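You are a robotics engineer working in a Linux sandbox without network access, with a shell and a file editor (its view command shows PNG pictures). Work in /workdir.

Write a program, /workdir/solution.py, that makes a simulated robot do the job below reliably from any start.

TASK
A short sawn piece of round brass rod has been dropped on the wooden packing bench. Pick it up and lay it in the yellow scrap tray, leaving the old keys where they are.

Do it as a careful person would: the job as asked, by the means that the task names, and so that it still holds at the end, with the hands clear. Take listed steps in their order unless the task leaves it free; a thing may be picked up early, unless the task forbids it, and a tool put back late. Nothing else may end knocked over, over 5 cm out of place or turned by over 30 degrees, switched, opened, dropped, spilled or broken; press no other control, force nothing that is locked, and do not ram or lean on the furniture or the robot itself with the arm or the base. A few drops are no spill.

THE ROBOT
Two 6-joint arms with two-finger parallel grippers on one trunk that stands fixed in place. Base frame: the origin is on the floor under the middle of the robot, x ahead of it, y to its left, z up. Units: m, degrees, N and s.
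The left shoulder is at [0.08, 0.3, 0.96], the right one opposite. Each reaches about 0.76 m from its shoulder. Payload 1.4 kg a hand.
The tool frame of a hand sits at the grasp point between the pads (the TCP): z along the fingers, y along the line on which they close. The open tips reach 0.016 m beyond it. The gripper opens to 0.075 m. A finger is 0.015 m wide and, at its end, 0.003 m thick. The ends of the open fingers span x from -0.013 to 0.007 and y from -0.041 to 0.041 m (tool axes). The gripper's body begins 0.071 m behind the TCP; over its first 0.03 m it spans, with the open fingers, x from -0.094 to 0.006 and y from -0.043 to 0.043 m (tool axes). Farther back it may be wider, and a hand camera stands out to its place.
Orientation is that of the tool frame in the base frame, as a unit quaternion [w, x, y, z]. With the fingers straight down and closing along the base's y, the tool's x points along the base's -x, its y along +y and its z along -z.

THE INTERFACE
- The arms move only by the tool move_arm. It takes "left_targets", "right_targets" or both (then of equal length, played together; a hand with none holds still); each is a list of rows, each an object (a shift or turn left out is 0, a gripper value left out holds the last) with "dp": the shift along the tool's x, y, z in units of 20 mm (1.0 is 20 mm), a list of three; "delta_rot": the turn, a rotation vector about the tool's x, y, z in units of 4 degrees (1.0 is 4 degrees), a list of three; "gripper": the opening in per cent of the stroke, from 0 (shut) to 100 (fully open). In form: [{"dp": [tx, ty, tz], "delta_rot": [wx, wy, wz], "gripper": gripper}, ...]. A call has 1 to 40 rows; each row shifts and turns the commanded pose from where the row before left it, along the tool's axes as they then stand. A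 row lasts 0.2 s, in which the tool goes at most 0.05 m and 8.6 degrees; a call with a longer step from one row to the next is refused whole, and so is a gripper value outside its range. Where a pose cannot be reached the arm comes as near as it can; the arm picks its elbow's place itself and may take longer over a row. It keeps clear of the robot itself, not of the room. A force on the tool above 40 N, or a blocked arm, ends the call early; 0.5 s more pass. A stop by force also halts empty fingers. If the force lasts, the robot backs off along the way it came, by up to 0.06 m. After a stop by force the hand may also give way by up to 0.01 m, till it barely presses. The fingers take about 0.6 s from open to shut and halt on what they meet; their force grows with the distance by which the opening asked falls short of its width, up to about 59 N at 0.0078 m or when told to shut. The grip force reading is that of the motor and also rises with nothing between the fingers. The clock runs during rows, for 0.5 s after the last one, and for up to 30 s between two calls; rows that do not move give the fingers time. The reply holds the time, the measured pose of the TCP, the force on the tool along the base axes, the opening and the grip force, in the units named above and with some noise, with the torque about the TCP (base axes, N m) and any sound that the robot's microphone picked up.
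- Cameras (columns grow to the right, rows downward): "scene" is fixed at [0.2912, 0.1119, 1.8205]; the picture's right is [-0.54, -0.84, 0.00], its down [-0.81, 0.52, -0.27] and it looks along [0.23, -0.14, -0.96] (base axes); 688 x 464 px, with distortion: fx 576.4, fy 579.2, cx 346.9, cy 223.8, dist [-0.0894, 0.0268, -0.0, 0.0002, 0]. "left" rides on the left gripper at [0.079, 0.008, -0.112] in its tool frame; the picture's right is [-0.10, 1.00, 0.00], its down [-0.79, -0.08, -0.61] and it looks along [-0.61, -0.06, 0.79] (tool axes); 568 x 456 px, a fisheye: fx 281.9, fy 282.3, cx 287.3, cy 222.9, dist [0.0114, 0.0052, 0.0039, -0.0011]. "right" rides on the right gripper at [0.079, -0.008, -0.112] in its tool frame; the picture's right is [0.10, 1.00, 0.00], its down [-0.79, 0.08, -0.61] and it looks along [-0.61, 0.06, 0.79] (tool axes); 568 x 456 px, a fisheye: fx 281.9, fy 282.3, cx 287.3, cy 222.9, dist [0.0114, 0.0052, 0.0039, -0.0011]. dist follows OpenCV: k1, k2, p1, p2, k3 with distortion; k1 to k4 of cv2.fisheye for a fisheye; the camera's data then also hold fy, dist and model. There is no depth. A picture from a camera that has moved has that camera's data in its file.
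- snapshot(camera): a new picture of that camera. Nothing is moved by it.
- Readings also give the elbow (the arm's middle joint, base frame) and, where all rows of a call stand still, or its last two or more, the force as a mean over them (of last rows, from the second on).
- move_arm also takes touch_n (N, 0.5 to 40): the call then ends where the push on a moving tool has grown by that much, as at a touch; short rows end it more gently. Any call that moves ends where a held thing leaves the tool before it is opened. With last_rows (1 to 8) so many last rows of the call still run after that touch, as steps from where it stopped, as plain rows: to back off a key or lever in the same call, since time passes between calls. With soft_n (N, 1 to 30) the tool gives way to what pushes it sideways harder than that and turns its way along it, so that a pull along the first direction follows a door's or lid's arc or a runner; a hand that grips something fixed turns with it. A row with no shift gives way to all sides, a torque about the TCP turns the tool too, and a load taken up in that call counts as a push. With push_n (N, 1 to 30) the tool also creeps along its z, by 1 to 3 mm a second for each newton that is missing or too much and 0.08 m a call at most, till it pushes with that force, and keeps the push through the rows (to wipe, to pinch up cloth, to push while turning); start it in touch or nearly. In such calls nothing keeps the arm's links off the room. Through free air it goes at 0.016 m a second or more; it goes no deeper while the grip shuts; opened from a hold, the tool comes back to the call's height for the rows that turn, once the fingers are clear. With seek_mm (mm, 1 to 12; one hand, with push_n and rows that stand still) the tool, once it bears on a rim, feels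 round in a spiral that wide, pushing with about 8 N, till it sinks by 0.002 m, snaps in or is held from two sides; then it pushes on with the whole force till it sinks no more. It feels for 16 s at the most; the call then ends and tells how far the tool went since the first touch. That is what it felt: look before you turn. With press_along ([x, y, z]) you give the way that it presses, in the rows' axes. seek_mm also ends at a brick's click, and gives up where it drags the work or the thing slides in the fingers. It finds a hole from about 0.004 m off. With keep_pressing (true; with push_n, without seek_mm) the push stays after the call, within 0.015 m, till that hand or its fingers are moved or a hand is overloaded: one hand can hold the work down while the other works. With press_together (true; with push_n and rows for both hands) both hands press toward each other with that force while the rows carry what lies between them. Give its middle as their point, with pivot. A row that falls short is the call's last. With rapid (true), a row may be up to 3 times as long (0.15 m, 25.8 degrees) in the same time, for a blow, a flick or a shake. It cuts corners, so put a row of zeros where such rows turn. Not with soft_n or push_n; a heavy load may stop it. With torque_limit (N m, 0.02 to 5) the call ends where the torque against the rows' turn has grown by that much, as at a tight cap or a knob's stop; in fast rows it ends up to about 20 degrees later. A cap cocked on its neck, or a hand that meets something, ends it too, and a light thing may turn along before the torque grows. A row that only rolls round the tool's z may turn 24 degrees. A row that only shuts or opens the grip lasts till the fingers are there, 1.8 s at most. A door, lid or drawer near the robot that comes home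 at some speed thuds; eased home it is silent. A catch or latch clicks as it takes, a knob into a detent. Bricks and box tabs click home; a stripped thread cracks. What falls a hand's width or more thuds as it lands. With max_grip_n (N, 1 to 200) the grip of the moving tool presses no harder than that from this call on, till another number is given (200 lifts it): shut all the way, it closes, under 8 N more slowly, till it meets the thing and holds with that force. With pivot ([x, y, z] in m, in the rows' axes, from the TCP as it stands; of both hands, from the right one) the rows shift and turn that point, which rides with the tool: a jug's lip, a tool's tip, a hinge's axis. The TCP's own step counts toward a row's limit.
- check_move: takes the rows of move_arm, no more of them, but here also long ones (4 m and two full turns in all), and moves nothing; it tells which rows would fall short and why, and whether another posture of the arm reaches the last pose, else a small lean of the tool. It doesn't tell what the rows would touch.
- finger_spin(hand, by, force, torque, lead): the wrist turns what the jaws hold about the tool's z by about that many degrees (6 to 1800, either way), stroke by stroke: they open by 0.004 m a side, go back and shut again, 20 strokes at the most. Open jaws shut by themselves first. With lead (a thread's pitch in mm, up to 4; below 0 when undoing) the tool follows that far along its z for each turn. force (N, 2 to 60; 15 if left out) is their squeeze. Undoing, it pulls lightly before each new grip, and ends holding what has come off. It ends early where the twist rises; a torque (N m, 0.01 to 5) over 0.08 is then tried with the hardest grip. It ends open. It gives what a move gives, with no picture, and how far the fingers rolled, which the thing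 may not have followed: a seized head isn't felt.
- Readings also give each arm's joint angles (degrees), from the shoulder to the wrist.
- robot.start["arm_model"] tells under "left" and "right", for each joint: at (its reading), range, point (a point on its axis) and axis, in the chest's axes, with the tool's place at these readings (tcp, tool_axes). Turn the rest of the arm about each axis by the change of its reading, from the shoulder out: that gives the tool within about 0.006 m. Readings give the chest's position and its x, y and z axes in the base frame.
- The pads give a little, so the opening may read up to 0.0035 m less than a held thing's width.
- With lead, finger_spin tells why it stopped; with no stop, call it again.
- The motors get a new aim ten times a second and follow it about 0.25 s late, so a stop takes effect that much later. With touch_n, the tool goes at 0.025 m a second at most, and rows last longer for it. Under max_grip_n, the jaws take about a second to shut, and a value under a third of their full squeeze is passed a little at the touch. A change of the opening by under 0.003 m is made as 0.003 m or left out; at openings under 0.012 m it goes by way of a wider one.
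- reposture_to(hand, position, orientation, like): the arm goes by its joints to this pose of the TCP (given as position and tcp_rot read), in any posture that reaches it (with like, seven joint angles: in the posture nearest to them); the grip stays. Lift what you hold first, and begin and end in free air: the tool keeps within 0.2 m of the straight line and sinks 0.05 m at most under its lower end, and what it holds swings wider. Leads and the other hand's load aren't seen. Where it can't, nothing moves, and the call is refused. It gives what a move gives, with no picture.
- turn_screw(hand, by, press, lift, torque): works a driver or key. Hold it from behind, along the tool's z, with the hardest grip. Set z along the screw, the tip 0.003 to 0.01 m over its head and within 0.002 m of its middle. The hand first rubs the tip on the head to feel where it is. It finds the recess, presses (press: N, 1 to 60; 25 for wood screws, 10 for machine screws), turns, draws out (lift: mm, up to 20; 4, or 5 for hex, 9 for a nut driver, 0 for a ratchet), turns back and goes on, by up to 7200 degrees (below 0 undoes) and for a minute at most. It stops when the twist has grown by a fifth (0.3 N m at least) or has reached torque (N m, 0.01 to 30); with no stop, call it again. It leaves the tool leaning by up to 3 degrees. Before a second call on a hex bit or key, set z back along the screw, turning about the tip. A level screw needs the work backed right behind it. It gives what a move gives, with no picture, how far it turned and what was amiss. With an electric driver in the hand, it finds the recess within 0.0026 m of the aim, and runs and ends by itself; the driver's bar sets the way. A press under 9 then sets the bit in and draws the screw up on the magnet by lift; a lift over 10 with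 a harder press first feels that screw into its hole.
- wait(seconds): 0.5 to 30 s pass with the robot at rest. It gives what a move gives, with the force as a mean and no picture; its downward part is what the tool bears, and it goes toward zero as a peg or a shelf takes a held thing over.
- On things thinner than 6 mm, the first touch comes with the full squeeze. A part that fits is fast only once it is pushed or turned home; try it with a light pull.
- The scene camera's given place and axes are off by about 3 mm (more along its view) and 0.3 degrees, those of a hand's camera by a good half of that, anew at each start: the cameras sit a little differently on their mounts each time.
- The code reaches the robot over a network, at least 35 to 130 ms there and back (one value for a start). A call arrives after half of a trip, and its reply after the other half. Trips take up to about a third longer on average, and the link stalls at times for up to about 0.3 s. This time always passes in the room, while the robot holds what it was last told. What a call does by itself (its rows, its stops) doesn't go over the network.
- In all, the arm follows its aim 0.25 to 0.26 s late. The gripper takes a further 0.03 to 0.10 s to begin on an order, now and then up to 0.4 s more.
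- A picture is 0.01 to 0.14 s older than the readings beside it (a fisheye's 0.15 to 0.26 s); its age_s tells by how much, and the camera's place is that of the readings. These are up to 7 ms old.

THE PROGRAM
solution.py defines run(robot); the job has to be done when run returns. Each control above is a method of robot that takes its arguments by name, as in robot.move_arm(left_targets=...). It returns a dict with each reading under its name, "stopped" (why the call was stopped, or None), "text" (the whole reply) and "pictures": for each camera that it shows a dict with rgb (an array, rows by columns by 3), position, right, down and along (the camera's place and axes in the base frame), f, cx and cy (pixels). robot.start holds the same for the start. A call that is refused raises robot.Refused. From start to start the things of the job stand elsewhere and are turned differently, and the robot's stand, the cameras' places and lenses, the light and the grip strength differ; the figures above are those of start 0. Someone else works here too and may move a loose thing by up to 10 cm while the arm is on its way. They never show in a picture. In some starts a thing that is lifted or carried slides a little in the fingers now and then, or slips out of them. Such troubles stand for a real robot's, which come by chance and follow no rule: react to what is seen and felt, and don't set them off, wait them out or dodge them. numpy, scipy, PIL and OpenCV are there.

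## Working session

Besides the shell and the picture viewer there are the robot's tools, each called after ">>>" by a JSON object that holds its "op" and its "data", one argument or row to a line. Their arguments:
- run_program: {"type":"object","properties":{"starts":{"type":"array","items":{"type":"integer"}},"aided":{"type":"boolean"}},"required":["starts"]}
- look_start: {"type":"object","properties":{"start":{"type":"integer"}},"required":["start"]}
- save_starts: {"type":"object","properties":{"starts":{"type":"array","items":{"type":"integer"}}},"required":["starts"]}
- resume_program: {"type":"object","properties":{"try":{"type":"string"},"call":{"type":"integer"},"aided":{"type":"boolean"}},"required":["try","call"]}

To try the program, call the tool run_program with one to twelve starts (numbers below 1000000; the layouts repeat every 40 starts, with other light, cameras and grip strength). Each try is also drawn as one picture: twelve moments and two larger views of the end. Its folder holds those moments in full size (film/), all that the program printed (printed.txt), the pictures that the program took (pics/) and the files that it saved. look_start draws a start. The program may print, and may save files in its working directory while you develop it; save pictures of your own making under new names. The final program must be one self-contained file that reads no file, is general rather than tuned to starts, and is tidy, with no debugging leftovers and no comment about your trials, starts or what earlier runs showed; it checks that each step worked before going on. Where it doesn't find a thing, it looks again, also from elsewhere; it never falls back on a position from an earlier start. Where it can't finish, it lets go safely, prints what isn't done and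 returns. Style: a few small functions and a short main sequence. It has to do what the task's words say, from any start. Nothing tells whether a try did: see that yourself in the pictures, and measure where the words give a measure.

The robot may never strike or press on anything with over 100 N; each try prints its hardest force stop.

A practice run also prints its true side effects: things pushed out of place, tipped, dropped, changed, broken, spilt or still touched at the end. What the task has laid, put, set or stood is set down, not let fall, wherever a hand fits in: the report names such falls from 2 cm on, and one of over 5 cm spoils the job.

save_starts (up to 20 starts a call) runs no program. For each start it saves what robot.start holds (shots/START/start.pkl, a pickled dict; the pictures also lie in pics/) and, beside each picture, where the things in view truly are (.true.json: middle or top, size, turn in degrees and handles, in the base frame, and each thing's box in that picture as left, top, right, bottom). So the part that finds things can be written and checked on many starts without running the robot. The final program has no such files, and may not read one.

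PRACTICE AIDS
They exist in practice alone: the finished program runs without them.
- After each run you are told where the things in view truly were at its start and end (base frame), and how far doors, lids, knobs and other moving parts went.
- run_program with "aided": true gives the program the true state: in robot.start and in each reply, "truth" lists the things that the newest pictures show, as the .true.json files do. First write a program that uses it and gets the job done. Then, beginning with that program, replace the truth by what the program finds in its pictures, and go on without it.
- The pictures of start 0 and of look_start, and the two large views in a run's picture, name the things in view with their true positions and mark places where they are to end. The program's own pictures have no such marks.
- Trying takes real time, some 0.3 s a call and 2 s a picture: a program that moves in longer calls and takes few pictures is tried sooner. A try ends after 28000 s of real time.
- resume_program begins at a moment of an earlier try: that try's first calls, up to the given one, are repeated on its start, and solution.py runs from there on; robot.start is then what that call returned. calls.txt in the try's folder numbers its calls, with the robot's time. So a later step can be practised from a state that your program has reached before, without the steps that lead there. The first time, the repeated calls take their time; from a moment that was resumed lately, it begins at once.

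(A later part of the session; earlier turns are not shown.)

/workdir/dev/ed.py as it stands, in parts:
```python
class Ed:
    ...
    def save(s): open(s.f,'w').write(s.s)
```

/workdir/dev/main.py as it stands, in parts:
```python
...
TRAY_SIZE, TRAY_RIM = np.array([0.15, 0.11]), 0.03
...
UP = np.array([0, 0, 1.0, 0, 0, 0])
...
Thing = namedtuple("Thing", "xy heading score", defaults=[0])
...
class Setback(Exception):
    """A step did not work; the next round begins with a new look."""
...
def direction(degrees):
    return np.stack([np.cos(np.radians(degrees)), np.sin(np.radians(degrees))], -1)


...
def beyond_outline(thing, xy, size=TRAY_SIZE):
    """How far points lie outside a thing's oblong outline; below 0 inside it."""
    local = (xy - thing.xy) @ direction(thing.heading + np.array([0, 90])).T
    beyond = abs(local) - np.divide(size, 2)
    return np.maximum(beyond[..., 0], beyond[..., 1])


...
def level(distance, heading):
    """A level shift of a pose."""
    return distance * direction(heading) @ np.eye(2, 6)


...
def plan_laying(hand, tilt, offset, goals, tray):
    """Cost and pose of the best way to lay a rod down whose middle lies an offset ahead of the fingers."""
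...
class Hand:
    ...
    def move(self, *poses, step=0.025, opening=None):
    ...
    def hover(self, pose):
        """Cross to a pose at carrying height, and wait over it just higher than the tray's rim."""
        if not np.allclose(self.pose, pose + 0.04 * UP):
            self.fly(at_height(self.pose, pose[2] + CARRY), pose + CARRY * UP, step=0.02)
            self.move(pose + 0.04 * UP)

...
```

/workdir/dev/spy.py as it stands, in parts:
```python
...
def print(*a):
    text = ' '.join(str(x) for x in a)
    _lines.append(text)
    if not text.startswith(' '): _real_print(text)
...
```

>>> {"op": "resume_program", "data": {
  "try": "034_start2048",
  "call": 30,
  "aided": true
}}

```text
start 2048: the program ran to its end; ended at 121 s after 36 calls; force stops 0; side effects: none; picture: runs/037_start2048/film.png
truly, at the start (base frame, m): plug follower middle [0.625, 0.103, 0.886], turned -170.0 degrees; brass scrap tray top [0.591, -0.023, 0.883], turned -97.0 degrees; polishing cloth middle [0.6, 0.501, 0.881], its own corners [[0.448, 0.577, 0.881], [0.449, 0.573, 0.883], [0.749, 0.573, 0.883], [0.749, 0.574, 0.881]], 52% lying open; shop rag middle [0.652, -0.501, 0.881], its own corners [[0.5, -0.385, 0.881], [0.533, -0.643, 0.881], [0.794, -0.613, 0.881], [0.762, -0.356, 0.883]], 100% lying open; brass scrap tray middle [0.591, -0.023, 0.895], turned -97.0 degrees; old key middle [0.77, -0.299, 0.881], turned -76.0 degrees; old key middle [0.82, -0.279, 0.881], turned -65.0 degrees; old key middle [0.818, 0.281, 0.881], turned -100.0 degrees
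truly, at the end (base frame, m): plug follower middle [0.624, -0.053, 0.889], turned 81.0 degrees; brass scrap tray top [0.591, -0.056, 0.883], turned -96.0 degrees; polishing cloth middle [0.6, 0.501, 0.881], its own corners [[0.448, 0.577, 0.881], [0.449, 0.573, 0.883], [0.749, 0.573, 0.883], [0.749, 0.574, 0.881]], 52% lying open; brass scrap tray middle [0.591, -0.056, 0.895], turned -96.0 degrees; shop rag middle [0.652, -0.501, 0.881], its own corners [[0.5, -0.385, 0.881], [0.533, -0.643, 0.881], [0.794, -0.613, 0.881], [0.762, -0.356, 0.883]], 100% lying open
Done: the rod lies in the yellow tray.
```

```bash
cd /workdir && ls runs | tail -3 && grep -v "travel\." runs/037_start2048/log.txt | cut -c1-190
```

```text
035_start2063
036_start2048
037_start2048
      snap 0 scene  ROD [0.611, 0.058, 0.886] y173.0 t1
   survey Thing(xy=array([0.617 , 0.0577]), heading=175, score=np.float32(0.08593881)) Thing(xy=array([ 0.598, -0.028]), heading=84, score=0)
   nudge right 6.525616260873833 [  0.5839  -0.0797   0.9052  56.8201  15.     -30.    ] [-0.004  -0.0378  0.      0.      0.      0.    ]
  69.4 r nudge_tray.0.5   [0.5841, -0.0813, 0.9067] e[ 0. -2.  1.] F[8. 6. 3.] w0.0000 g42  ROD [0.611, 0.058, 0.886] y173.0 t1 TRAY [0.593, -0.027] y-96.0
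  71.0 r nudge_tray.0.8   [0.5823, -0.1125, 0.9074] e[2. 5. 2.] F[9. 6. 1.] w0.0000 g43  ROD [0.611, 0.058, 0.886] y173.0 t1 TRAY [0.591, -0.055] y-96.0
  72.3 r nudge_tray.0.7   [0.5826, -0.1001, 0.9097] e[ 1. -2.  4.] F[-7. -4. -2.] w0.0000 g43  ROD [0.611, 0.058, 0.886] y173.0 t1 TRAY [0.591, -0.056] y-96.0
      snap 1 scene  ROD [0.611, 0.058, 0.886] y173.0 t1
   survey Thing(xy=array([0.6165, 0.0558]), heading=175, score=np.float32(0.12329522)) Thing(xy=array([ 0.598, -0.06 ]), heading=84, score=0)
   grip left 6.8 [  0.5984   0.0577   0.8977 -13.6897  35.      -4.    ] 0.01 0.03
      snap 2 left  ROD [0.611, 0.058, 0.886] y173.0 t1
   sideways [-0.0016 -0.0047  0.      0.      0.      0.    ] 0.12244465 [  0.5984   0.0577   0.8987 -13.6897  35.      -4.    ]
      snap 3 scene  ROD [0.611, 0.058, 0.886] y173.0 t1
  88.7 l pick_up.0.3      [0.5921, 0.0617, 0.95] e[-4.  3.  6.] F[-6.  2. -1.] w0.0300 g0  ROD [0.611, 0.058, 0.886] y173.0 t1
  89.9 l sink.0.4         [0.595, 0.0602, 0.9195] e[-3.  2.  1.] F[ 4. -2.  2.] w0.0300 g0  ROD [0.611, 0.058, 0.886] y173.0 t1
  91.3 l sink.0.5         [0.5948, 0.0603, 0.8998] e[-3.  2.  2.] F[10. -4.  4.] w0.0300 g0  ROD [0.611, 0.058, 0.886] y173.0 t1
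  92.6 l sink.0.6         [0.5947, 0.0603, 0.8982] e[-3.  2. 20.] F[ 6. -2.  8.] w0.0300 g0  ROD [0.611, 0.058, 0.886] y173.0 t1
  95.3 l shut.1.5         [0.5978, 0.0607, 0.8976] e[-0.  3. 20.] F[-6.  3.  2.] w0.0112 g56  ROD [0.613, 0.061, 0.886] y163.0 t2
  98.1 l lift.1.2         [0.5878, 0.072, 0.956] e[-6.  2. -2.] F[-11.   5.  -4.] w0.0112 g56  ROD [0.602, 0.069, 0.944] y163.0 t3
   lay 3.34826378949614 [  0.6125  -0.0408   0.8991 -96.      35.      30.    ] felt -7.269075495741628e-05 rod [ 0.6115 -0.0508] Thing(xy=array([ 0.598, -0.06 ]), heading=84, score=0)
 102.5 l hover.1.3        [0.5966, -0.0285, 0.9587] e[-4.  5. -0.] F[-2.  2. -0.] w0.0112 g56  ROD [0.602, -0.043, 0.948] y82.0 t31
 103.3 l hover.0.6        [0.6038, -0.0328, 0.9442] e[-4.  5.  5.] F[ 3. -2.  2.] w0.0112 g56  ROD [0.61, -0.047, 0.934] y82.0 t32
      snap 4 scene  ROD [0.61, -0.047, 0.934] y82.0 t32
   tray Thing(xy=array([ 0.598, -0.06 ]), heading=84, score=0) 0.43834587931632996
 106.6 l sink.0.5         [0.6097, -0.0365, 0.927] e[-3.  4.  8.] F[0. 0. 1.] w0.0112 g56  ROD [0.616, -0.05, 0.917] y82.0 t32
 107.8 l sink.0.9         [0.609, -0.0365, 0.9069] e[-4.  4.  2.] F[ 9. -4.  0.] w0.0112 g56  ROD [0.615, -0.05, 0.896] y82.0 t31
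 109.0 l sink.2.5         [0.618, -0.0416, 0.9016] e[ 5. -1. 17.] F[ 5. -3.  3.] w0.0112 g56  ROD [0.624, -0.056, 0.893] y82.0 t34
 109.8 l sink.3.3         [0.6194, -0.0426, 0.9016] e[ 7. -2. 22.] F[10. -3.  4.] w0.0112 g56  ROD [0.626, -0.057, 0.893] y82.0 t35
   height 0.002595064722052731
 111.0 l let_go.0.9       [0.6123, -0.0386, 0.902] e[-0.  2.  6.] F[-9.  5. -1.] w0.0112 g56  ROD [0.618, -0.053, 0.892] y82.0 t33
 112.2 l let_go.1.6       [0.6146, -0.0401, 0.9066] e[ 2.  1. 11.] F[ 3. -2.  2.] w0.0281 g0  ROD [0.624, -0.053, 0.889] y81.0 t0
 114.8 l lift.0.4         [0.5959, -0.0288, 0.9725] e[-2.  3.  6.] F[ 3. -2.  2.] w0.0281 g0  ROD [0.624, -0.053, 0.889] y81.0 t0
      snap 5 scene  ROD [0.624, -0.053, 0.889] y81.0 t0
   survey Thing(xy=array([ 0.6243, -0.0643]), heading=80, score=np.float32(0.06701686)) Thing(xy=array([ 0.598, -0.06 ]), heading=84, score=0)
Done: the rod lies in the yellow tray.
```

```bash
cd /workdir && python3 - <<'E'
import sys
sys.path.insert(0,'dev'); from ed import Ed
e=Ed()
e.rep("push = level(0.038, normals[wall])","push = level(0.035, normals[wall])")
e.save()
E
cat > dev/e11.py <<'E'


# practice only: the first carry leaves the rod by the tray's wall
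_carry, _staged = carry, []
def carry(hands, grip, scene, felt):
    if _staged:
        return _carry(hands, grip, scene, felt)
    hand = grip.hand
    def truth():
        t = hand.reading["truth"]
        r = [x for x in t if x["name"] == "plug follower"]
        T = [x for x in t if x["name"] == "brass scrap tray" and "centre" in x]
        return (np.array(r[0]["centre"]) if r else None), (Thing(np.array(T[0]["centre"][:2]), T[0]["yaw"]) if T else scene.tray)
    tray = truth()[1]
    rng = np.random.default_rng(int(hand.reading["t"] * 1000))
    normals, depths = tray.heading + np.arange(0, 360, 90), np.tile(TRAY_SIZE, 2) / 2
    wall = (direction(normals) @ (scene.rod.xy - tray.xy) / depths).argmax()
    n = normals[wall]
    gap, twist = [(0.007, 0), (0.008, 0), (0.007, 0), (0.015, 35)][rng.integers(4)]
    goals = np.array([[*(tray.xy + (depths[wall] + gap) * direction(n) + a * direction(n + 90)), n + 90 + twist, abs(a) * 100]
                      for a in np.arange(-3, 4) * 0.01])
    cost, pose = plan_laying(hand, grip.pose[4], grip.offset, goals, Thing(np.array([3, 3.0]), 0))
    if cost == np.inf:
        print("   cannot stage"); return _carry(hands, grip, scene, felt)
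    _staged.append(1)
    try:
        hand.hover(pose + (felt + 0.005) * UP)
        for _ in range(4):
            rod = truth()[0]
            if rod is None: break
            error = depths[wall] + gap - (rod[:2] - tray.xy) @ direction(n)
            if abs(error) < 0.0015: break
            hand.move(hand.pose + level(error, n))
        hand.move(hand.pose, hand.pose, opening=0.02)
    except Setback:
        _staged.clear(); raise
    rod, tray = truth()
    raise Setback("STAGED gap %s twist %s -> %s" % (gap, twist, None if rod is None else (round(float(beyond_outline(tray, rod[:2])), 4), rod[2])))
E
cat dev/main.py dev/e11.py dev/spy.py > solution.py
```

```text
(no output)
```

>>> {"op": "run_program", "data": {
  "starts": [1480,1483,1484,1487,1488,1489,1492,1507,1508,1518],
  "aided": true
}}

```text
start 1480: the program ran to its end; ended at 190 s after 110 calls; force stops 0; side effects: none; picture: runs/038_start1480/film.png
truly, at the start (base frame, m): plug follower middle [0.733, 0.085, 0.886], turned -45.0 degrees; brass scrap tray top [0.583, -0.079, 0.883], turned 109.0 degrees; brass scrap tray middle [0.583, -0.079, 0.895], turned 109.0 degrees; shop rag middle [0.652, -0.451, 0.881], its own corners [[0.5, -0.335, 0.881], [0.533, -0.593, 0.881], [0.794, -0.563, 0.881], [0.762, -0.306, 0.883]], 100% lying open; polishing cloth middle [0.6, 0.551, 0.881], its own corners [[0.448, 0.627, 0.881], [0.449, 0.623, 0.883], [0.749, 0.623, 0.883], [0.749, 0.624, 0.881]], 52% lying open; old key middle [0.77, -0.249, 0.881], turned -76.0 degrees; old key middle [0.82, -0.229, 0.881], turned -65.0 degrees
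truly, at the end (base frame, m): plug follower middle [0.579, -0.087, 0.889], turned -60.0 degrees; brass scrap tray top [0.558, -0.087, 0.883], turned 109.0 degrees; brass scrap tray middle [0.558, -0.087, 0.895], turned 109.0 degrees; shop rag middle [0.652, -0.451, 0.881], its own corners [[0.5, -0.335, 0.881], [0.533, -0.593, 0.881], [0.794, -0.563, 0.881], [0.762, -0.306, 0.883]], 100% lying open; polishing cloth middle [0.6, 0.551, 0.881], its own corners [[0.448, 0.627, 0.881], [0.449, 0.623, 0.883], [0.749, 0.623, 0.883], [0.749, 0.624, 0.881]], 52% lying open
Setback: STAGED gap 0.008 twist 0 -> (0.0099, np.float64(0.886)).
Done: the rod lies in the yellow tray.

start 1483: the program ran to its end; ended at 124 s after 64 calls; force stops 0; side effects: none; picture: runs/038_start1483/film.png
truly, at the start (base frame, m): plug follower middle [0.592, 0.004, 0.886], turned -57.0 degrees; brass scrap tray top [0.664, -0.133, 0.883], turned -23.0 degrees; brass scrap tray middle [0.664, -0.133, 0.895], turned -23.0 degrees; polishing cloth middle [0.65, 0.501, 0.881], its own corners [[0.498, 0.577, 0.881], [0.499, 0.573, 0.883], [0.799, 0.573, 0.883], [0.799, 0.574, 0.881]], 52% lying open; shop rag middle [0.702, -0.501, 0.881], its own corners [[0.55, -0.385, 0.881], [0.583, -0.643, 0.881], [0.844, -0.613, 0.881], [0.812, -0.356, 0.883]], 100% lying open; old key middle [0.82, 0.213, 0.881], turned -100.0 degrees
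truly, at the end (base frame, m): plug follower middle [0.68, -0.132, 0.889], turned -18.0 degrees; brass scrap tray top [0.678, -0.139, 0.883], turned -22.0 degrees; brass scrap tray middle [0.678, -0.139, 0.895], turned -22.0 degrees; polishing cloth middle [0.65, 0.501, 0.881], its own corners [[0.498, 0.577, 0.881], [0.499, 0.573, 0.883], [0.799, 0.573, 0.883], [0.799, 0.574, 0.881]], 52% lying open; shop rag middle [0.702, -0.501, 0.881], its own corners [[0.55, -0.385, 0.881], [0.583, -0.643, 0.881], [0.844, -0.613, 0.881], [0.812, -0.356, 0.883]], 100% lying open
Setback: a move of the right arm ended early (stopped in row 11 (right hand): the held thing left the tool; the commanded pose is now the measured one).
Setback: STAGED gap 0.007 twist 0 -> (0.0149, np.float64(0.886)).
Done: the rod lies in the yellow tray.

start 1484: the program ran to its end; ended at 73 s after 45 calls; force stops 0; side effects: none; picture: runs/038_start1484/film.png
truly, at the start (base frame, m): plug follower middle [0.507, 0.232, 0.886], turned -54.0 degrees; brass scrap tray top [0.562, 0.062, 0.883], turned 165.0 degrees; shop rag middle [0.652, -0.401, 0.881], its own corners [[0.5, -0.285, 0.881], [0.533, -0.543, 0.881], [0.794, -0.513, 0.881], [0.762, -0.256, 0.883]], 100% lying open; brass scrap tray middle [0.562, 0.062, 0.895], turned 165.0 degrees; old key middle [0.707, 0.381, 0.881], turned -100.0 degrees; polishing cloth middle [0.6, 0.601, 0.881], its own corners [[0.448, 0.677, 0.881], [0.449, 0.673, 0.883], [0.749, 0.673, 0.883], [0.749, 0.674, 0.881]], 52% lying open; old key middle [0.757, 0.401, 0.881], turned -108.0 degrees; old key middle [0.77, -0.199, 0.881], turned -76.0 degrees; old key middle [0.82, -0.179, 0.881], turned -65.0 degrees
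truly, at the end (base frame, m): plug follower middle [0.565, 0.056, 0.889], turned -4.0 degrees; brass scrap tray top [0.562, 0.062, 0.883], turned 165.0 degrees; brass scrap tray middle [0.562, 0.062, 0.895], turned 165.0 degrees; shop rag middle [0.652, -0.401, 0.881], its own corners [[0.5, -0.285, 0.881], [0.533, -0.543, 0.881], [0.794, -0.513, 0.881], [0.762, -0.256, 0.883]], 100% lying open; old key middle [0.707, 0.381, 0.881], turned -100.0 degrees; polishing cloth middle [0.6, 0.601, 0.881], its own corners [[0.448, 0.677, 0.881], [0.449, 0.673, 0.883], [0.749, 0.673, 0.883], [0.749, 0.674, 0.881]], 52% lying open
Setback: STAGED gap 0.008 twist 0 -> (0.0361, np.float64(0.886)).
Done: the rod lies in the yellow tray.

start 1487: the program ran to its end; ended at 131 s after 71 calls; force stops 0; side effects: sort gold was pushed out of place; picture: runs/038_start1487/film.png
truly, at the start (base frame, m): plug follower middle [0.701, 0.157, 0.886], turned 156.0 degrees; brass scrap tray top [0.62, -0.082, 0.883], turned -42.0 degrees; shop rag middle [0.652, -0.451, 0.881], its own corners [[0.5, -0.335, 0.881], [0.533, -0.593, 0.881], [0.794, -0.563, 0.881], [0.762, -0.306, 0.883]], 100% lying open; brass scrap tray middle [0.62, -0.082, 0.895], turned -42.0 degrees; polishing cloth middle [0.6, 0.551, 0.881], its own corners [[0.448, 0.627, 0.881], [0.449, 0.623, 0.883], [0.749, 0.623, 0.883], [0.749, 0.624, 0.881]], 52% lying open; old key middle [0.77, -0.249, 0.881], turned -76.0 degrees; old key middle [0.82, -0.229, 0.881], turned -65.0 degrees; old key middle [0.83, 0.331, 0.881], turned -100.0 degrees
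truly, at the end (base frame, m): plug follower middle [0.577, -0.029, 0.889], turned 140.0 degrees; brass scrap tray top [0.572, -0.026, 0.883], turned -30.0 degrees; shop rag middle [0.652, -0.451, 0.881], its own corners [[0.5, -0.335, 0.881], [0.533, -0.593, 0.881], [0.794, -0.563, 0.881], [0.762, -0.306, 0.883]], 100% lying open; brass scrap tray middle [0.572, -0.026, 0.895], turned -30.0 degrees; polishing cloth middle [0.6, 0.551, 0.881], its own corners [[0.448, 0.627, 0.881], [0.449, 0.623, 0.883], [0.749, 0.623, 0.883], [0.749, 0.624, 0.881]], 52% lying open
Setback: STAGED gap 0.008 twist 0 -> (0.0226, np.float64(0.886)).
Done: the rod lies in the yellow tray.

start 1488: the program ran to its end; ended at 106 s after 59 calls; force stops 0; side effects: none; picture: runs/038_start1488/film.png
truly, at the start (base frame, m): plug follower middle [0.625, 0.103, 0.886], turned -170.0 degrees; brass scrap tray top [0.591, -0.023, 0.883], turned -97.0 degrees; polishing cloth middle [0.6, 0.501, 0.881], its own corners [[0.448, 0.577, 0.881], [0.449, 0.573, 0.883], [0.749, 0.573, 0.883], [0.749, 0.574, 0.881]], 52% lying open; shop rag middle [0.652, -0.501, 0.881], its own corners [[0.5, -0.385, 0.881], [0.533, -0.643, 0.881], [0.794, -0.613, 0.881], [0.762, -0.356, 0.883]], 100% lying open; brass scrap tray middle [0.591, -0.023, 0.895], turned -97.0 degrees; old key middle [0.77, -0.299, 0.881], turned -76.0 degrees; old key middle [0.82, -0.279, 0.881], turned -65.0 degrees; old key middle [0.818, 0.281, 0.881], turned -100.0 degrees
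truly, at the end (base frame, m): plug follower middle [0.636, -0.019, 0.889], turned 84.0 degrees; brass scrap tray top [0.595, -0.024, 0.883], turned -96.0 degrees; polishing cloth middle [0.6, 0.501, 0.881], its own corners [[0.448, 0.577, 0.881], [0.449, 0.573, 0.883], [0.749, 0.573, 0.883], [0.749, 0.574, 0.881]], 52% lying open; shop rag middle [0.652, -0.501, 0.881], its own corners [[0.5, -0.385, 0.881], [0.533, -0.643, 0.881], [0.794, -0.613, 0.881], [0.762, -0.356, 0.883]], 100% lying open; brass scrap tray middle [0.595, -0.024, 0.895], turned -96.0 degrees
Setback: the left hand missed the rod or caught something else with it.
Setback: STAGED gap 0.007 twist 0 -> (0.0246, np.float64(0.886)).
Done: the rod lies in the yellow tray.

start 1489: the program ran to its end; ended at 141 s after 77 calls; force stops 0; side effects: none; picture: runs/038_start1489/film.png
truly, at the start (base frame, m): plug follower middle [0.67, 0.088, 0.886], turned 70.0 degrees; brass scrap tray top [0.543, -0.031, 0.883], turned -134.0 degrees; shop rag middle [0.652, -0.451, 0.881], its own corners [[0.5, -0.335, 0.881], [0.533, -0.593, 0.881], [0.794, -0.563, 0.881], [0.762, -0.306, 0.883]], 100% lying open; brass scrap tray middle [0.543, -0.031, 0.895], turned -134.0 degrees; polishing cloth middle [0.6, 0.551, 0.881], its own corners [[0.448, 0.627, 0.881], [0.449, 0.623, 0.883], [0.749, 0.623, 0.883], [0.749, 0.624, 0.881]], 52% lying open; old key middle [0.77, 0.29, 0.881], turned -100.0 degrees; old key middle [0.77, -0.249, 0.881], turned -76.0 degrees; old key middle [0.82, 0.31, 0.881], turned -108.0 degrees; old key middle [0.82, -0.229, 0.881], turned -65.0 degrees
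truly, at the end (base frame, m): plug follower middle [0.571, -0.022, 0.889], turned -150.0 degrees; brass scrap tray top [0.542, -0.029, 0.883], turned -134.0 degrees; brass scrap tray middle [0.542, -0.029, 0.895], turned -134.0 degrees; shop rag middle [0.652, -0.451, 0.881], its own corners [[0.5, -0.335, 0.881], [0.533, -0.593, 0.881], [0.794, -0.563, 0.881], [0.762, -0.306, 0.883]], 100% lying open; polishing cloth middle [0.6, 0.551, 0.881], its own corners [[0.448, 0.627, 0.881], [0.449, 0.623, 0.883], [0.749, 0.623, 0.883], [0.749, 0.624, 0.881]], 52% lying open
Setback: STAGED gap 0.007 twist 0 -> (0.0389, np.float64(0.886)).
Setback: the left hand came down on something.
Setback: the left hand came down on something.
Done: the rod lies in the yellow tray.

start 1492: the program ran to its end; ended at 157 s after 92 calls; force stops 0; side effects: none; picture: runs/038_start1492/film.png
truly, at the start (base frame, m): plug follower middle [0.635, 0.178, 0.886], turned -20.0 degrees; brass scrap tray top [0.521, 0.054, 0.883], turned -104.0 degrees; brass scrap tray middle [0.521, 0.054, 0.895], turned -104.0 degrees; shop rag middle [0.652, -0.451, 0.881], its own corners [[0.5, -0.335, 0.881], [0.533, -0.593, 0.881], [0.794, -0.563, 0.881], [0.762, -0.306, 0.883]], 100% lying open; old key middle [0.717, 0.331, 0.881], turned -100.0 degrees; polishing cloth middle [0.6, 0.551, 0.881], its own corners [[0.448, 0.627, 0.881], [0.449, 0.623, 0.883], [0.749, 0.623, 0.883], [0.749, 0.624, 0.881]], 52% lying open; old key middle [0.767, 0.351, 0.881], turned -108.0 degrees; old key middle [0.77, -0.249, 0.881], turned -76.0 degrees; old key middle [0.82, -0.229, 0.881], turned -65.0 degrees
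truly, at the end (base frame, m): plug follower middle [0.532, 0.035, 0.889], turned -116.0 degrees; brass scrap tray top [0.519, 0.037, 0.883], turned -104.0 degrees; brass scrap tray middle [0.519, 0.037, 0.895], turned -104.0 degrees; shop rag middle [0.652, -0.451, 0.881], its own corners [[0.5, -0.335, 0.881], [0.533, -0.593, 0.881], [0.794, -0.563, 0.881], [0.762, -0.306, 0.883]], 100% lying open; polishing cloth middle [0.6, 0.551, 0.881], its own corners [[0.448, 0.627, 0.881], [0.449, 0.623, 0.883], [0.749, 0.623, 0.883], [0.749, 0.624, 0.881]], 52% lying open; old key middle [0.717, 0.331, 0.881], turned -100.0 degrees
Setback: a move of the left arm ended early (stopped in row 7 (left hand): the held thing left the tool; the commanded pose is now the measured one).
Setback: STAGED gap 0.008 twist 0 -> (0.0104, np.float64(0.886)).
Done: the rod lies in the yellow tray.

start 1507: the program ran to its end; ended at 74 s after 37 calls; force stops 0; side effects: none; picture: runs/038_start1507/film.png
truly, at the start (base frame, m): plug follower middle [0.669, -0.015, 0.886], turned -136.0 degrees; brass scrap tray top [0.546, -0.133, 0.883], turned 92.0 degrees; brass scrap tray middle [0.546, -0.133, 0.895], turned 92.0 degrees; polishing cloth middle [0.6, 0.501, 0.881], its own corners [[0.448, 0.577, 0.881], [0.449, 0.573, 0.883], [0.749, 0.573, 0.883], [0.749, 0.574, 0.881]], 52% lying open; shop rag middle [0.652, -0.501, 0.881], its own corners [[0.5, -0.385, 0.881], [0.533, -0.643, 0.881], [0.794, -0.613, 0.881], [0.762, -0.356, 0.883]], 100% lying open; old key middle [0.77, -0.299, 0.881], turned -76.0 degrees; old key middle [0.82, -0.279, 0.881], turned -65.0 degrees
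truly, at the end (base frame, m): plug follower middle [0.527, -0.052, 0.886], turned -179.0 degrees; brass scrap tray top [0.546, -0.134, 0.883], turned 92.0 degrees; brass scrap tray middle [0.546, -0.134, 0.895], turned 92.0 degrees; polishing cloth middle [0.6, 0.501, 0.881], its own corners [[0.448, 0.577, 0.881], [0.449, 0.573, 0.883], [0.749, 0.573, 0.883], [0.749, 0.574, 0.881]], 52% lying open; shop rag middle [0.652, -0.501, 0.881], its own corners [[0.5, -0.385, 0.881], [0.533, -0.643, 0.881], [0.794, -0.613, 0.881], [0.762, -0.356, 0.883]], 100% lying open
Setback: STAGED gap 0.008 twist 0 -> (0.0076, np.float64(0.886)).
Done: the rod lies in the yellow tray.

start 1508: the program ran to its end; ended at 115 s after 66 calls; force stops 0; side effects: none; picture: runs/038_start1508/film.png
truly, at the start (base frame, m): plug follower middle [0.68, 0.213, 0.886], turned 148.0 degrees; brass scrap tray top [0.655, 0.041, 0.883], turned -53.0 degrees; shop rag middle [0.652, -0.401, 0.881], its own corners [[0.5, -0.285, 0.881], [0.533, -0.543, 0.881], [0.794, -0.513, 0.881], [0.762, -0.256, 0.883]], 100% lying open; old key middle [0.74, 0.381, 0.881], turned -100.0 degrees; brass scrap tray middle [0.655, 0.041, 0.895], turned -53.0 degrees; polishing cloth middle [0.6, 0.601, 0.881], its own corners [[0.448, 0.677, 0.881], [0.449, 0.673, 0.883], [0.749, 0.673, 0.883], [0.749, 0.674, 0.881]], 52% lying open; old key middle [0.77, -0.199, 0.881], turned -76.0 degrees; old key middle [0.79, 0.401, 0.881], turned -108.0 degrees; old key middle [0.82, -0.179, 0.881], turned -65.0 degrees
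truly, at the end (base frame, m): plug follower middle [0.672, 0.046, 0.889], turned 129.0 degrees; brass scrap tray top [0.653, 0.04, 0.883], turned -52.0 degrees; shop rag middle [0.652, -0.401, 0.881], its own corners [[0.5, -0.285, 0.881], [0.533, -0.543, 0.881], [0.794, -0.513, 0.881], [0.762, -0.256, 0.883]], 100% lying open; polishing cloth middle [0.6, 0.601, 0.881], its own corners [[0.448, 0.677, 0.881], [0.449, 0.673, 0.883], [0.749, 0.673, 0.883], [0.749, 0.674, 0.881]], 52% lying open; brass scrap tray middle [0.653, 0.04, 0.895], turned -52.0 degrees; old key middle [0.74, 0.381, 0.881], turned -100.0 degrees
Setback: STAGED gap 0.008 twist 0 -> (0.0314, np.float64(0.886)).
Setback: the rod is no longer where it was.
Done: the rod lies in the yellow tray.

start 1518: the program ran to its end; ended at 75 s after 45 calls; force stops 0; side effects: none; picture: runs/038_start1518/film.png
truly, at the start (base frame, m): plug follower middle [0.634, 0.027, 0.886], turned 33.0 degrees; brass scrap tray top [0.645, -0.137, 0.883], turned -149.0 degrees; shop rag middle [0.652, -0.451, 0.881], its own corners [[0.5, -0.335, 0.881], [0.533, -0.593, 0.881], [0.794, -0.563, 0.881], [0.762, -0.306, 0.883]], 100% lying open; brass scrap tray middle [0.645, -0.137, 0.895], turned -149.0 degrees; polishing cloth middle [0.6, 0.551, 0.881], its own corners [[0.448, 0.627, 0.881], [0.449, 0.623, 0.883], [0.749, 0.623, 0.883], [0.749, 0.624, 0.881]], 52% lying open; old key middle [0.77, -0.249, 0.881], turned -76.0 degrees; old key middle [0.77, 0.251, 0.881], turned -100.0 degrees; old key middle [0.82, 0.271, 0.881], turned -108.0 degrees; old key middle [0.82, -0.229, 0.881], turned -65.0 degrees
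truly, at the end (base frame, m): plug follower middle [0.654, -0.131, 0.889], turned 28.0 degrees; brass scrap tray top [0.645, -0.137, 0.883], turned -149.0 degrees; brass scrap tray middle [0.645, -0.137, 0.895], turned -149.0 degrees; shop rag middle [0.652, -0.451, 0.881], its own corners [[0.5, -0.335, 0.881], [0.533, -0.593, 0.881], [0.794, -0.563, 0.881], [0.762, -0.306, 0.883]], 100% lying open; polishing cloth middle [0.6, 0.551, 0.881], its own corners [[0.448, 0.627, 0.881], [0.449, 0.623, 0.883], [0.749, 0.623, 0.883], [0.749, 0.624, 0.881]], 52% lying open
Setback: STAGED gap 0.007 twist 0 -> (0.0525, np.float64(0.886)).
Done: the rod lies in the yellow tray.
```

```bash
cd /workdir && for s in 1487 1507; do echo == $s; sed -n '/STAGED/,$p' runs/038_start$s/log.txt | awk '!/travel\./ || /TRAY/' | cut -c1-200; done
```

```text
== 1487
Setback: STAGED gap 0.008 twist 0 -> (0.0226, np.float64(0.886)).
      snap 3 scene  ROD [0.641, -0.003, 0.886] y126.0 t90
   survey Thing(xy=array([0.649, 0.004]), heading=125, score=np.float32(0.098080955)) Thing(xy=array([ 0.626, -0.08 ]), heading=141, score=0)
   draw left 7.570398978245489 [   0.6616   -0.0093    0.9039 -136.6817    0.       47.    ] [-0.0681  0.0722  0.      0.      0.      0.    ] 0
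      snap 4 left  ROD [0.641, -0.003, 0.886] y126.0 t90
   sideways [-0.0096  0.0015  0.      0.      0.      0.    ] 0.16753721 [   0.6616   -0.0093    0.9039 -136.6817    0.       47.    ]
      snap 5 scene  ROD [0.641, -0.003, 0.886] y126.0 t90
  53.9 l sink.1.0         [0.6593, -0.0093, 0.9186] e[-2.  0. -5.] F[ 6. -3. -0.] w0.0000 g42  ROD [0.729, 0.013, 0.886] y127.0 t90
  55.3 l sink.1.4         [0.6643, -0.0122, 0.9099] e[ 3. -3. 13.] F[-2.  1.  2.] w0.0000 g42  ROD [0.729, 0.013, 0.886] y127.0 t90
  56.3 l sink.2.9         [0.6675, -0.0137, 0.91] e[ 6. -4. 22.] F[ 6. -4.  4.] w0.0000 g43  ROD [0.729, 0.013, 0.886] y127.0 t90 TRAY [0.62, -0.087] y-41.0
  59.4 l draw_nearer.3.8  [0.6026, 0.0548, 0.9081] e[ 9. -8. 20.] F[ 4. -4.  2.] w0.0000 g42  ROD [0.729, 0.013, 0.886] y127.0 t90 TRAY [0.567, -0.024] y-30.0
      snap 6 scene  ROD [0.729, 0.013, 0.886] y127.0 t90
   survey Thing(xy=array([0.7373, 0.0173]), heading=125, score=np.float32(0.1351477)) Thing(xy=array([ 0.576, -0.018]), heading=150, score=0)
   draw left 5.469678675235874 [  0.7405   0.0276   0.9005  67.3441   0.     -62.    ] [-0.1107  0.0462  0.      0.      0.      0.    ] 0
      snap 7 left  ROD [0.729, 0.013, 0.886] y127.0 t90
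   sideways [ 0.0005 -0.0042  0.      0.      0.      0.    ] 0.15227605 [  0.7405   0.0276   0.9005  67.3441   0.     -62.    ]
      snap 8 scene  ROD [0.729, 0.013, 0.886] y127.0 t90
  78.8 l sink.0.3         [0.7387, 0.0307, 0.9288] e[-1.  3.  8.] F[-10.   3.   0.] w0.0000 g43  ROD [0.729, 0.013, 0.886] y127.0 t90
  79.8 l sink.0.3         [0.7385, 0.0293, 0.9146] e[-2.  2.  8.] F[-1.  1.  2.] w0.0000 g43  ROD [0.729, 0.013, 0.886] y127.0 t90
  80.9 l sink.0.5         [0.7392, 0.0287, 0.9031] e[-1.  1. 11.] F[-5.  2.  2.] w0.0000 g42  ROD [0.729, 0.013, 0.886] y127.0 t90
  82.0 l sink.1.0         [0.7411, 0.028, 0.8963] e[ 1.  0. 15.] F[-8.  3.  3.] w0.0000 g42  ROD [0.73, 0.013, 0.886] y127.0 t90
  82.7 l sink.1.9         [0.7427, 0.0269, 0.8964] e[ 2. -1. 22.] F[-2.  1.  3.] w0.0000 g42  ROD [0.731, 0.012, 0.886] y127.0 t90
  86.5 l draw_nearer.4.2  [0.6396, 0.0681, 0.8965] e[10. -6. 22.] F[ 6. -2.  1.] w0.0000 g42  ROD [0.627, 0.05, 0.886] y127.0 t90
      snap 9 scene  ROD [0.624, 0.051, 0.886] y128.0 t90
   survey Thing(xy=array([0.6318, 0.0546]), heading=125, score=np.float32(0.13118954)) Thing(xy=array([ 0.576, -0.018]), heading=150, score=0)
   grip left 5.8 [  0.6224   0.0722   0.8978 -58.2276  40.       8.    ] 0.01 0.03
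      snap 10 left  ROD [0.624, 0.051, 0.886] y128.0 t90
   sideways [-0.0099 -0.0062  0.      0.      0.      0.    ] 0.094508894 [  0.6224   0.0722   0.8999 -58.2276  40.       8.    ]
      snap 11 scene  ROD [0.624, 0.051, 0.886] y128.0 t90
 103.3 l pick_up.0.9      [0.6109, 0.0685, 0.9404] e[-2.  2. -4.] F[11. -4.  3.] w0.0299 g0  ROD [0.624, 0.051, 0.886] y128.0 t90
 104.6 l sink.1.1         [0.6117, 0.0679, 0.9119] e[-1.  2. -8.] F[ 3. -1.  0.] w0.0299 g0  ROD [0.624, 0.051, 0.886] y128.0 t90
 106.1 l sink.0.2         [0.6117, 0.0672, 0.9007] e[-1.  1. 11.] F[ 8. -2.  6.] w0.0299 g0  ROD [0.624, 0.051, 0.886] y128.0 t90
 107.1 l sink.0.5         [0.6116, 0.0672, 0.9002] e[-1.  1. 22.] F[ 7. -1.  7.] w0.0302 g0  ROD [0.624, 0.051, 0.886] y128.0 t90
 109.6 l shut.1.8         [0.6147, 0.0649, 0.8989] e[ 2. -1. 21.] F[-1.  1.  5.] w0.0112 g58  ROD [0.627, 0.05, 0.886] y122.0 t91
 112.4 l lift.0.8         [0.6104, 0.0761, 0.9592] e[-3.  0.  0.] F[ 6. -3.  2.] w0.0112 g58  ROD [0.621, 0.059, 0.944] y122.0 t90
   lay 0.10443292535141495 [  0.5564  -0.0144   0.8968 -40.      40.       0.    ] felt 0.0011238747077301214 rod [ 0.5641 -0.0209] Thing(xy=array([ 0.576, -0.018]), heading=150, score=0)
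 114.5 l hover.1.7        [0.5545, -0.0104, 0.948] e[ -2.   4. -10.] F[14. -8.  3.] w0.0112 g58  ROD [0.568, -0.023, 0.932] y139.0 t82
 115.3 l hover.1.9        [0.5523, -0.0107, 0.9269] e[ -4.   4. -11.] F[ 3. -0. -0.] w0.0112 g58  ROD [0.566, -0.022, 0.911] y140.0 t82
      snap 12 scene  ROD [0.566, -0.022, 0.911] y140.0 t82
   tray Thing(xy=array([ 0.576, -0.02 ]), heading=150, score=0) 0.44452678275108337
 118.2 l sink.1.6         [0.5531, -0.0113, 0.908] e[ -3.   3. -10.] F[ 8. -4.  1.] w0.0112 g58  ROD [0.567, -0.022, 0.892] y140.0 t82
 119.8 l sink.3.1         [0.5648, -0.0195, 0.902] e[ 8. -5. 16.] F[-2.  1.  3.] w0.0112 g58  ROD [0.58, -0.031, 0.889] y140.0 t90 TRAY [0.571, -0.026] y-30.0
 120.6 l sink.3.7         [0.5658, -0.02, 0.9023] e[ 9. -6. 22.] F[ 7. -5.  5.] w0.0112 g58  ROD [0.581, -0.031, 0.889] y140.0 t90 TRAY [0.572, -0.026] y-30.0
   height 0.004419900934560461
 121.8 l let_go.2.2       [0.5611, -0.0176, 0.9039] e[ 5. -3.  8.] F[-9.  5. -1.] w0.0112 g58  ROD [0.577, -0.028, 0.89] y140.0 t90
 123.4 l let_go.2.2       [0.5615, -0.0174, 0.9044] e[ 5. -3.  8.] F[-2.  2. -1.] w0.0281 g0  ROD [0.577, -0.029, 0.889] y140.0 t90
 125.8 l lift.0.4         [0.5553, -0.0129, 0.9649] e[-1.  2.  1.] F[0. 1. 0.] w0.0281 g0  ROD [0.577, -0.029, 0.889] y140.0 t90
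      snap 13 scene  ROD [0.577, -0.029, 0.889] y140.0 t90
   survey Thing(xy=array([ 0.5789, -0.0291]), heading=135, score=np.float32(0.06641915)) Thing(xy=array([ 0.58, -0.02]), heading=150, score=0)
Done: the rod lies in the yellow tray.
== 1507
Setback: STAGED gap 0.008 twist 0 -> (0.0076, np.float64(0.886)).
      snap 6 scene  ROD [0.527, -0.052, 0.886] y-179.0 t91
   survey None Thing(xy=array([ 0.544, -0.126]), heading=90, score=0)
      snap 7 scene  ROD [0.527, -0.052, 0.886] y-179.0 t91
   survey Thing(xy=array([ 0.5068, -0.1484]), heading=90, score=np.float32(0.049540807)) Thing(xy=array([ 0.544, -0.126]), heading=90, score=0)
Done: the rod lies in the yellow tray.
```

```bash
cd /workdir && for s in 1480 1483 1488 1489 1492; do echo == $s; sed -n '/STAGED/,$p' runs/038_start$s/log.txt | grep "survey\|nudge\|grip\|Setback\|TRAY" | cut -c1-180; done
```

```text
== 1480
Setback: STAGED gap 0.008 twist 0 -> (0.0099, np.float64(0.886)).
   survey None Thing(xy=array([ 0.582, -0.082]), heading=108, score=0)
   survey None Thing(xy=array([ 0.582, -0.082]), heading=108, score=0)
   survey None Thing(xy=array([ 0.582, -0.082]), heading=108, score=0)
   survey None Thing(xy=array([ 0.582, -0.082]), heading=108, score=0)
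   survey None Thing(xy=array([ 0.582, -0.082]), heading=108, score=0)
   survey None Thing(xy=array([ 0.582, -0.082]), heading=108, score=0)
   survey None Thing(xy=array([ 0.582, -0.082]), heading=108, score=0)
   survey None Thing(xy=array([ 0.582, -0.082]), heading=108, score=0)
   survey None Thing(xy=array([ 0.582, -0.082]), heading=108, score=0)
   survey None Thing(xy=array([ 0.582, -0.082]), heading=108, score=0)
   survey None Thing(xy=array([ 0.582, -0.082]), heading=108, score=0)
   survey None Thing(xy=array([ 0.582, -0.082]), heading=108, score=0)
   survey None Thing(xy=array([ 0.582, -0.082]), heading=108, score=0)
   nudge right 6.836595146075339 [ 0.5532 -0.0919  0.9034 22.6666 30.      0.    ] [-0.0333 -0.0108  0.      0.      0.      0.    ]
 117.9 r nudge_tray.1.1   [0.5541, -0.0933, 0.9108] e[ 1. -1.  7.] F[2. 0. 2.] w0.0000 g45  ROD [0.634, -0.029, 0.886] y-72.0 t1
 119.5 r nudge_tray.0.6   [0.5224, -0.105, 0.9007] e[ 3. -2. -3.] F[8. 3. 0.] w0.0000 g45  ROD [0.634, -0.029, 0.886] y-72.0 t1 TRAY [0.559, -0.087] y109.0
 120.8 r nudge_tray.0.7   [0.5366, -0.0994, 0.9066] e[ 0. -2.  3.] F[-10.  -5.  -2.] w0.0000 g45  ROD [0.634, -0.029, 0.886] y-72.0 t1
   survey Thing(xy=array([ 0.6317, -0.0321]), heading=110, score=np.float32(0.13243993)) Thing(xy=array([ 0.558, -0.09 ]), heading=111, score=0)
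   survey Thing(xy=array([0.6062, 0.0075]), heading=110, score=np.float32(0.124490894)) Thing(xy=array([ 0.558, -0.09 ]), heading=108, score=0)
   grip left 4.4 [  0.5998   0.037    0.8982 -78.1744  40.      12.    ] 0.02 0.07
 182.5 l let_go.2.8       [0.5666, -0.0634, 0.902] e[ 7. -5.  9.] F[-2.  1.  0.] w0.0283 g0  ROD [0.58, -0.087, 0.889] y-60.0 t0 TRAY [0.558, -0.087] y109.0
   survey Thing(xy=array([ 0.5712, -0.084 ]), heading=120, score=np.float32(0.10304288)) Thing(xy=array([ 0.558, -0.09 ]), heading=108, score=0)
== 1483
Setback: STAGED gap 0.007 twist 0 -> (0.0149, np.float64(0.886)).
   survey Thing(xy=array([ 0.5729, -0.1045]), heading=65, score=np.float32(0.09481537)) Thing(xy=array([ 0.66, -0.13]), heading=156, score=0)
   nudge right 12.770643381821403 [  0.6975  -0.153    0.9043 -29.1808  45.      30.    ] [ 0.032  -0.0142  0.      0.      0.      0.    ]
  74.8 r nudge_tray.0.7   [0.6978, -0.1534, 0.916] e[ 0. -0. 12.] F[ 1. -0.  1.] w0.0000 g44  ROD [0.577, -0.108, 0.886] y62.0 t90
  76.5 r nudge_tray.0.3   [0.7278, -0.163, 0.9097] e[-2.  4.  5.] F[-14.  -2.  -0.] w0.0000 g44  ROD [0.577, -0.108, 0.886] y62.0 t90 TRAY [0.677, -0.138] y-22.0
  77.8 r nudge_tray.1.1   [0.7191, -0.16, 0.908] e[6. 0. 4.] F[9. 2. 3.] w0.0000 g44  ROD [0.577, -0.108, 0.886] y62.0 t90 TRAY [0.678, -0.139] y-22.0
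   survey Thing(xy=array([ 0.5753, -0.1051]), heading=65, score=np.float32(0.11848966)) Thing(xy=array([ 0.676, -0.136]), heading=159, score=0)
   grip right 14.6 [ 0.5639 -0.1214  0.8978 55.7143 40.      8.    ] 0.01 0.03
   survey Thing(xy=array([ 0.679 , -0.1327]), heading=160, score=np.float32(0.108698845)) Thing(xy=array([ 0.674, -0.136]), heading=159, score=0)
== 1488
Setback: STAGED gap 0.007 twist 0 -> (0.0246, np.float64(0.886)).
   survey Thing(xy=array([0.5981, 0.0779]), heading=15, score=np.float32(0.13138454)) Thing(xy=array([ 0.598, -0.024]), heading=84, score=0)
   grip left 19.1 [ 0.6087  0.0824  0.8981 -7.4301 35.     -8.    ] -0.02 0.03
  96.6 l let_go.2.5       [0.6164, -0.0361, 0.9065] e[ 7. -1. 11.] F[-4.  2. -0.] w0.0282 g0  ROD [0.636, -0.019, 0.889] y84.0 t1 TRAY [0.595, -0.024] y-96.0
   survey Thing(xy=array([ 0.6311, -0.0222]), heading=85, score=np.float32(0.07561853)) Thing(xy=array([ 0.602, -0.024]), heading=84, score=0)
== 1489
Setback: STAGED gap 0.007 twist 0 -> (0.0389, np.float64(0.886)).
   survey Thing(xy=array([0.6283, 0.0575]), heading=135, score=np.float32(0.08081221)) Thing(xy=array([ 0.554, -0.03 ]), heading=45, score=0)
   grip left 8.9 [  0.6237   0.0666   0.8978 -53.1103  40.       8.    ] 0 0.03
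Setback: the left hand came down on something.
   survey Thing(xy=array([0.6353, 0.0515]), heading=135, score=np.float32(0.090714335)) Thing(xy=array([ 0.554, -0.03 ]), heading=45, score=0)
   grip left 9.6 [  0.6308   0.0606   0.8978 -53.3637  40.       8.    ] 0 0.03
Setback: the left hand came down on something.
   survey Thing(xy=array([0.6402, 0.0474]), heading=135, score=np.float32(0.09219393)) Thing(xy=array([ 0.554, -0.03 ]), heading=45, score=0)
   grip left 9.4 [  0.6287   0.0636   0.8978 -53.5267  40.       8.    ] 0.01 0.03
 130.0 l sink.2.5         [0.5479, -0.0452, 0.9166] e[ 7. -2. 18.] F[ 5. -5.  4.] w0.0115 g37  ROD [0.574, -0.023, 0.891] y-151.0 t163 TRAY [0.543, -0.032] y-134.0
 130.9 l sink.2.8         [0.5488, -0.0456, 0.9161] e[ 8. -3. 22.] F[ 5. -5.  6.] w0.0115 g37  ROD [0.575, -0.024, 0.891] y-151.0 t162 TRAY [0.544, -0.032] y-134.0
 131.9 l let_go.1.7       [0.5459, -0.0432, 0.917] e[ 5. -0.  7.] F[-4.  5. -1.] w0.0115 g37  ROD [0.572, -0.022, 0.891] y-151.0 t163 TRAY [0.543, -0.032] y-134.0
 133.1 l let_go.1.7       [0.5453, -0.044, 0.9187] e[ 4. -1.  9.] F[-2.  2. -1.] w0.0282 g0  ROD [0.571, -0.022, 0.889] y-150.0 t180 TRAY [0.542, -0.03] y-134.0
 135.5 l lift.0.3         [0.5308, -0.0344, 0.9819] e[-1.  2.  3.] F[ 4. -2.  2.] w0.0285 g0  ROD [0.571, -0.022, 0.889] y-150.0 t180 TRAY [0.542, -0.029] y-134.0
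   survey Thing(xy=array([ 0.5673, -0.024 ]), heading=35, score=np.float32(0.061898354)) Thing(xy=array([ 0.552, -0.028]), heading=45, score=0)
== 1492
Setback: STAGED gap 0.008 twist 0 -> (0.0104, np.float64(0.886)).
   survey None Thing(xy=array([0.522, 0.06 ]), heading=75, score=0)
   survey None Thing(xy=array([0.522, 0.06 ]), heading=75, score=0)
   survey None Thing(xy=array([0.522, 0.06 ]), heading=75, score=0)
   survey None Thing(xy=array([0.522, 0.06 ]), heading=75, score=0)
   survey None Thing(xy=array([0.522, 0.06 ]), heading=75, score=0)
   survey None Thing(xy=array([0.522, 0.06 ]), heading=75, score=0)
   survey None Thing(xy=array([0.522, 0.06 ]), heading=75, score=0)
   survey None Thing(xy=array([0.522, 0.06 ]), heading=75, score=0)
   survey None Thing(xy=array([0.522, 0.06 ]), heading=75, score=0)
   survey None Thing(xy=array([0.522, 0.06 ]), heading=75, score=0)
   survey None Thing(xy=array([0.522, 0.06 ]), heading=75, score=0)
   survey None Thing(xy=array([0.522, 0.06 ]), heading=75, score=0)
   survey None Thing(xy=array([0.522, 0.06 ]), heading=75, score=0)
   nudge left 5.464923469387769 [  0.5014   0.0093   0.905  -27.451   30.     -15.    ] [-0.0091 -0.0338  0.      0.      0.      0.    ]
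 107.1 l nudge_tray.1.0   [0.5048, 0.0113, 0.912] e[3. 2. 7.] F[ 6. -2.  3.] w0.0000 g40  ROD [0.541, 0.137, 0.886] y-17.0 t0
 108.8 l nudge_tray.0.6   [0.4941, -0.0225, 0.9078] e[2. 2. 3.] F[-8.  5. -3.] w0.0000 g40  ROD [0.541, 0.137, 0.886] y-17.0 t0 TRAY [0.518, 0.038] y-104.0
 110.0 l nudge_tray.0.7   [0.4978, -0.0083, 0.9014] e[ 1. -1. -4.] F[ 6. -4.  2.] w0.0000 g40  ROD [0.541, 0.137, 0.886] y-17.0 t0
   survey Thing(xy=array([0.5411, 0.1409]), heading=165, score=np.float32(0.11369596)) Thing(xy=array([0.52, 0.04]), heading=75, score=0)
   grip left 18.7 [  0.5371   0.1422   0.8974 -18.2974  20.       0.    ] 0 0.021
 145.1 l sink.3.0         [0.5365, 0.0402, 0.9006] e[ 8. -3. 21.] F[ 4. -2.  8.] w0.0113 g45  ROD [0.537, 0.032, 0.891] y-115.0 t18 TRAY [0.521, 0.036] y-104.0
 148.6 l let_go.2.0       [0.5333, 0.0425, 0.9044] e[ 5. -1. 10.] F[-1.  1. -0.] w0.0283 g0  ROD [0.532, 0.035, 0.889] y-116.0 t0 TRAY [0.519, 0.037] y-104.0
   survey Thing(xy=array([0.5272, 0.0384]), heading=65, score=np.float32(0.09297571)) Thing(xy=array([0.52, 0.04]), heading=75, score=0)
```

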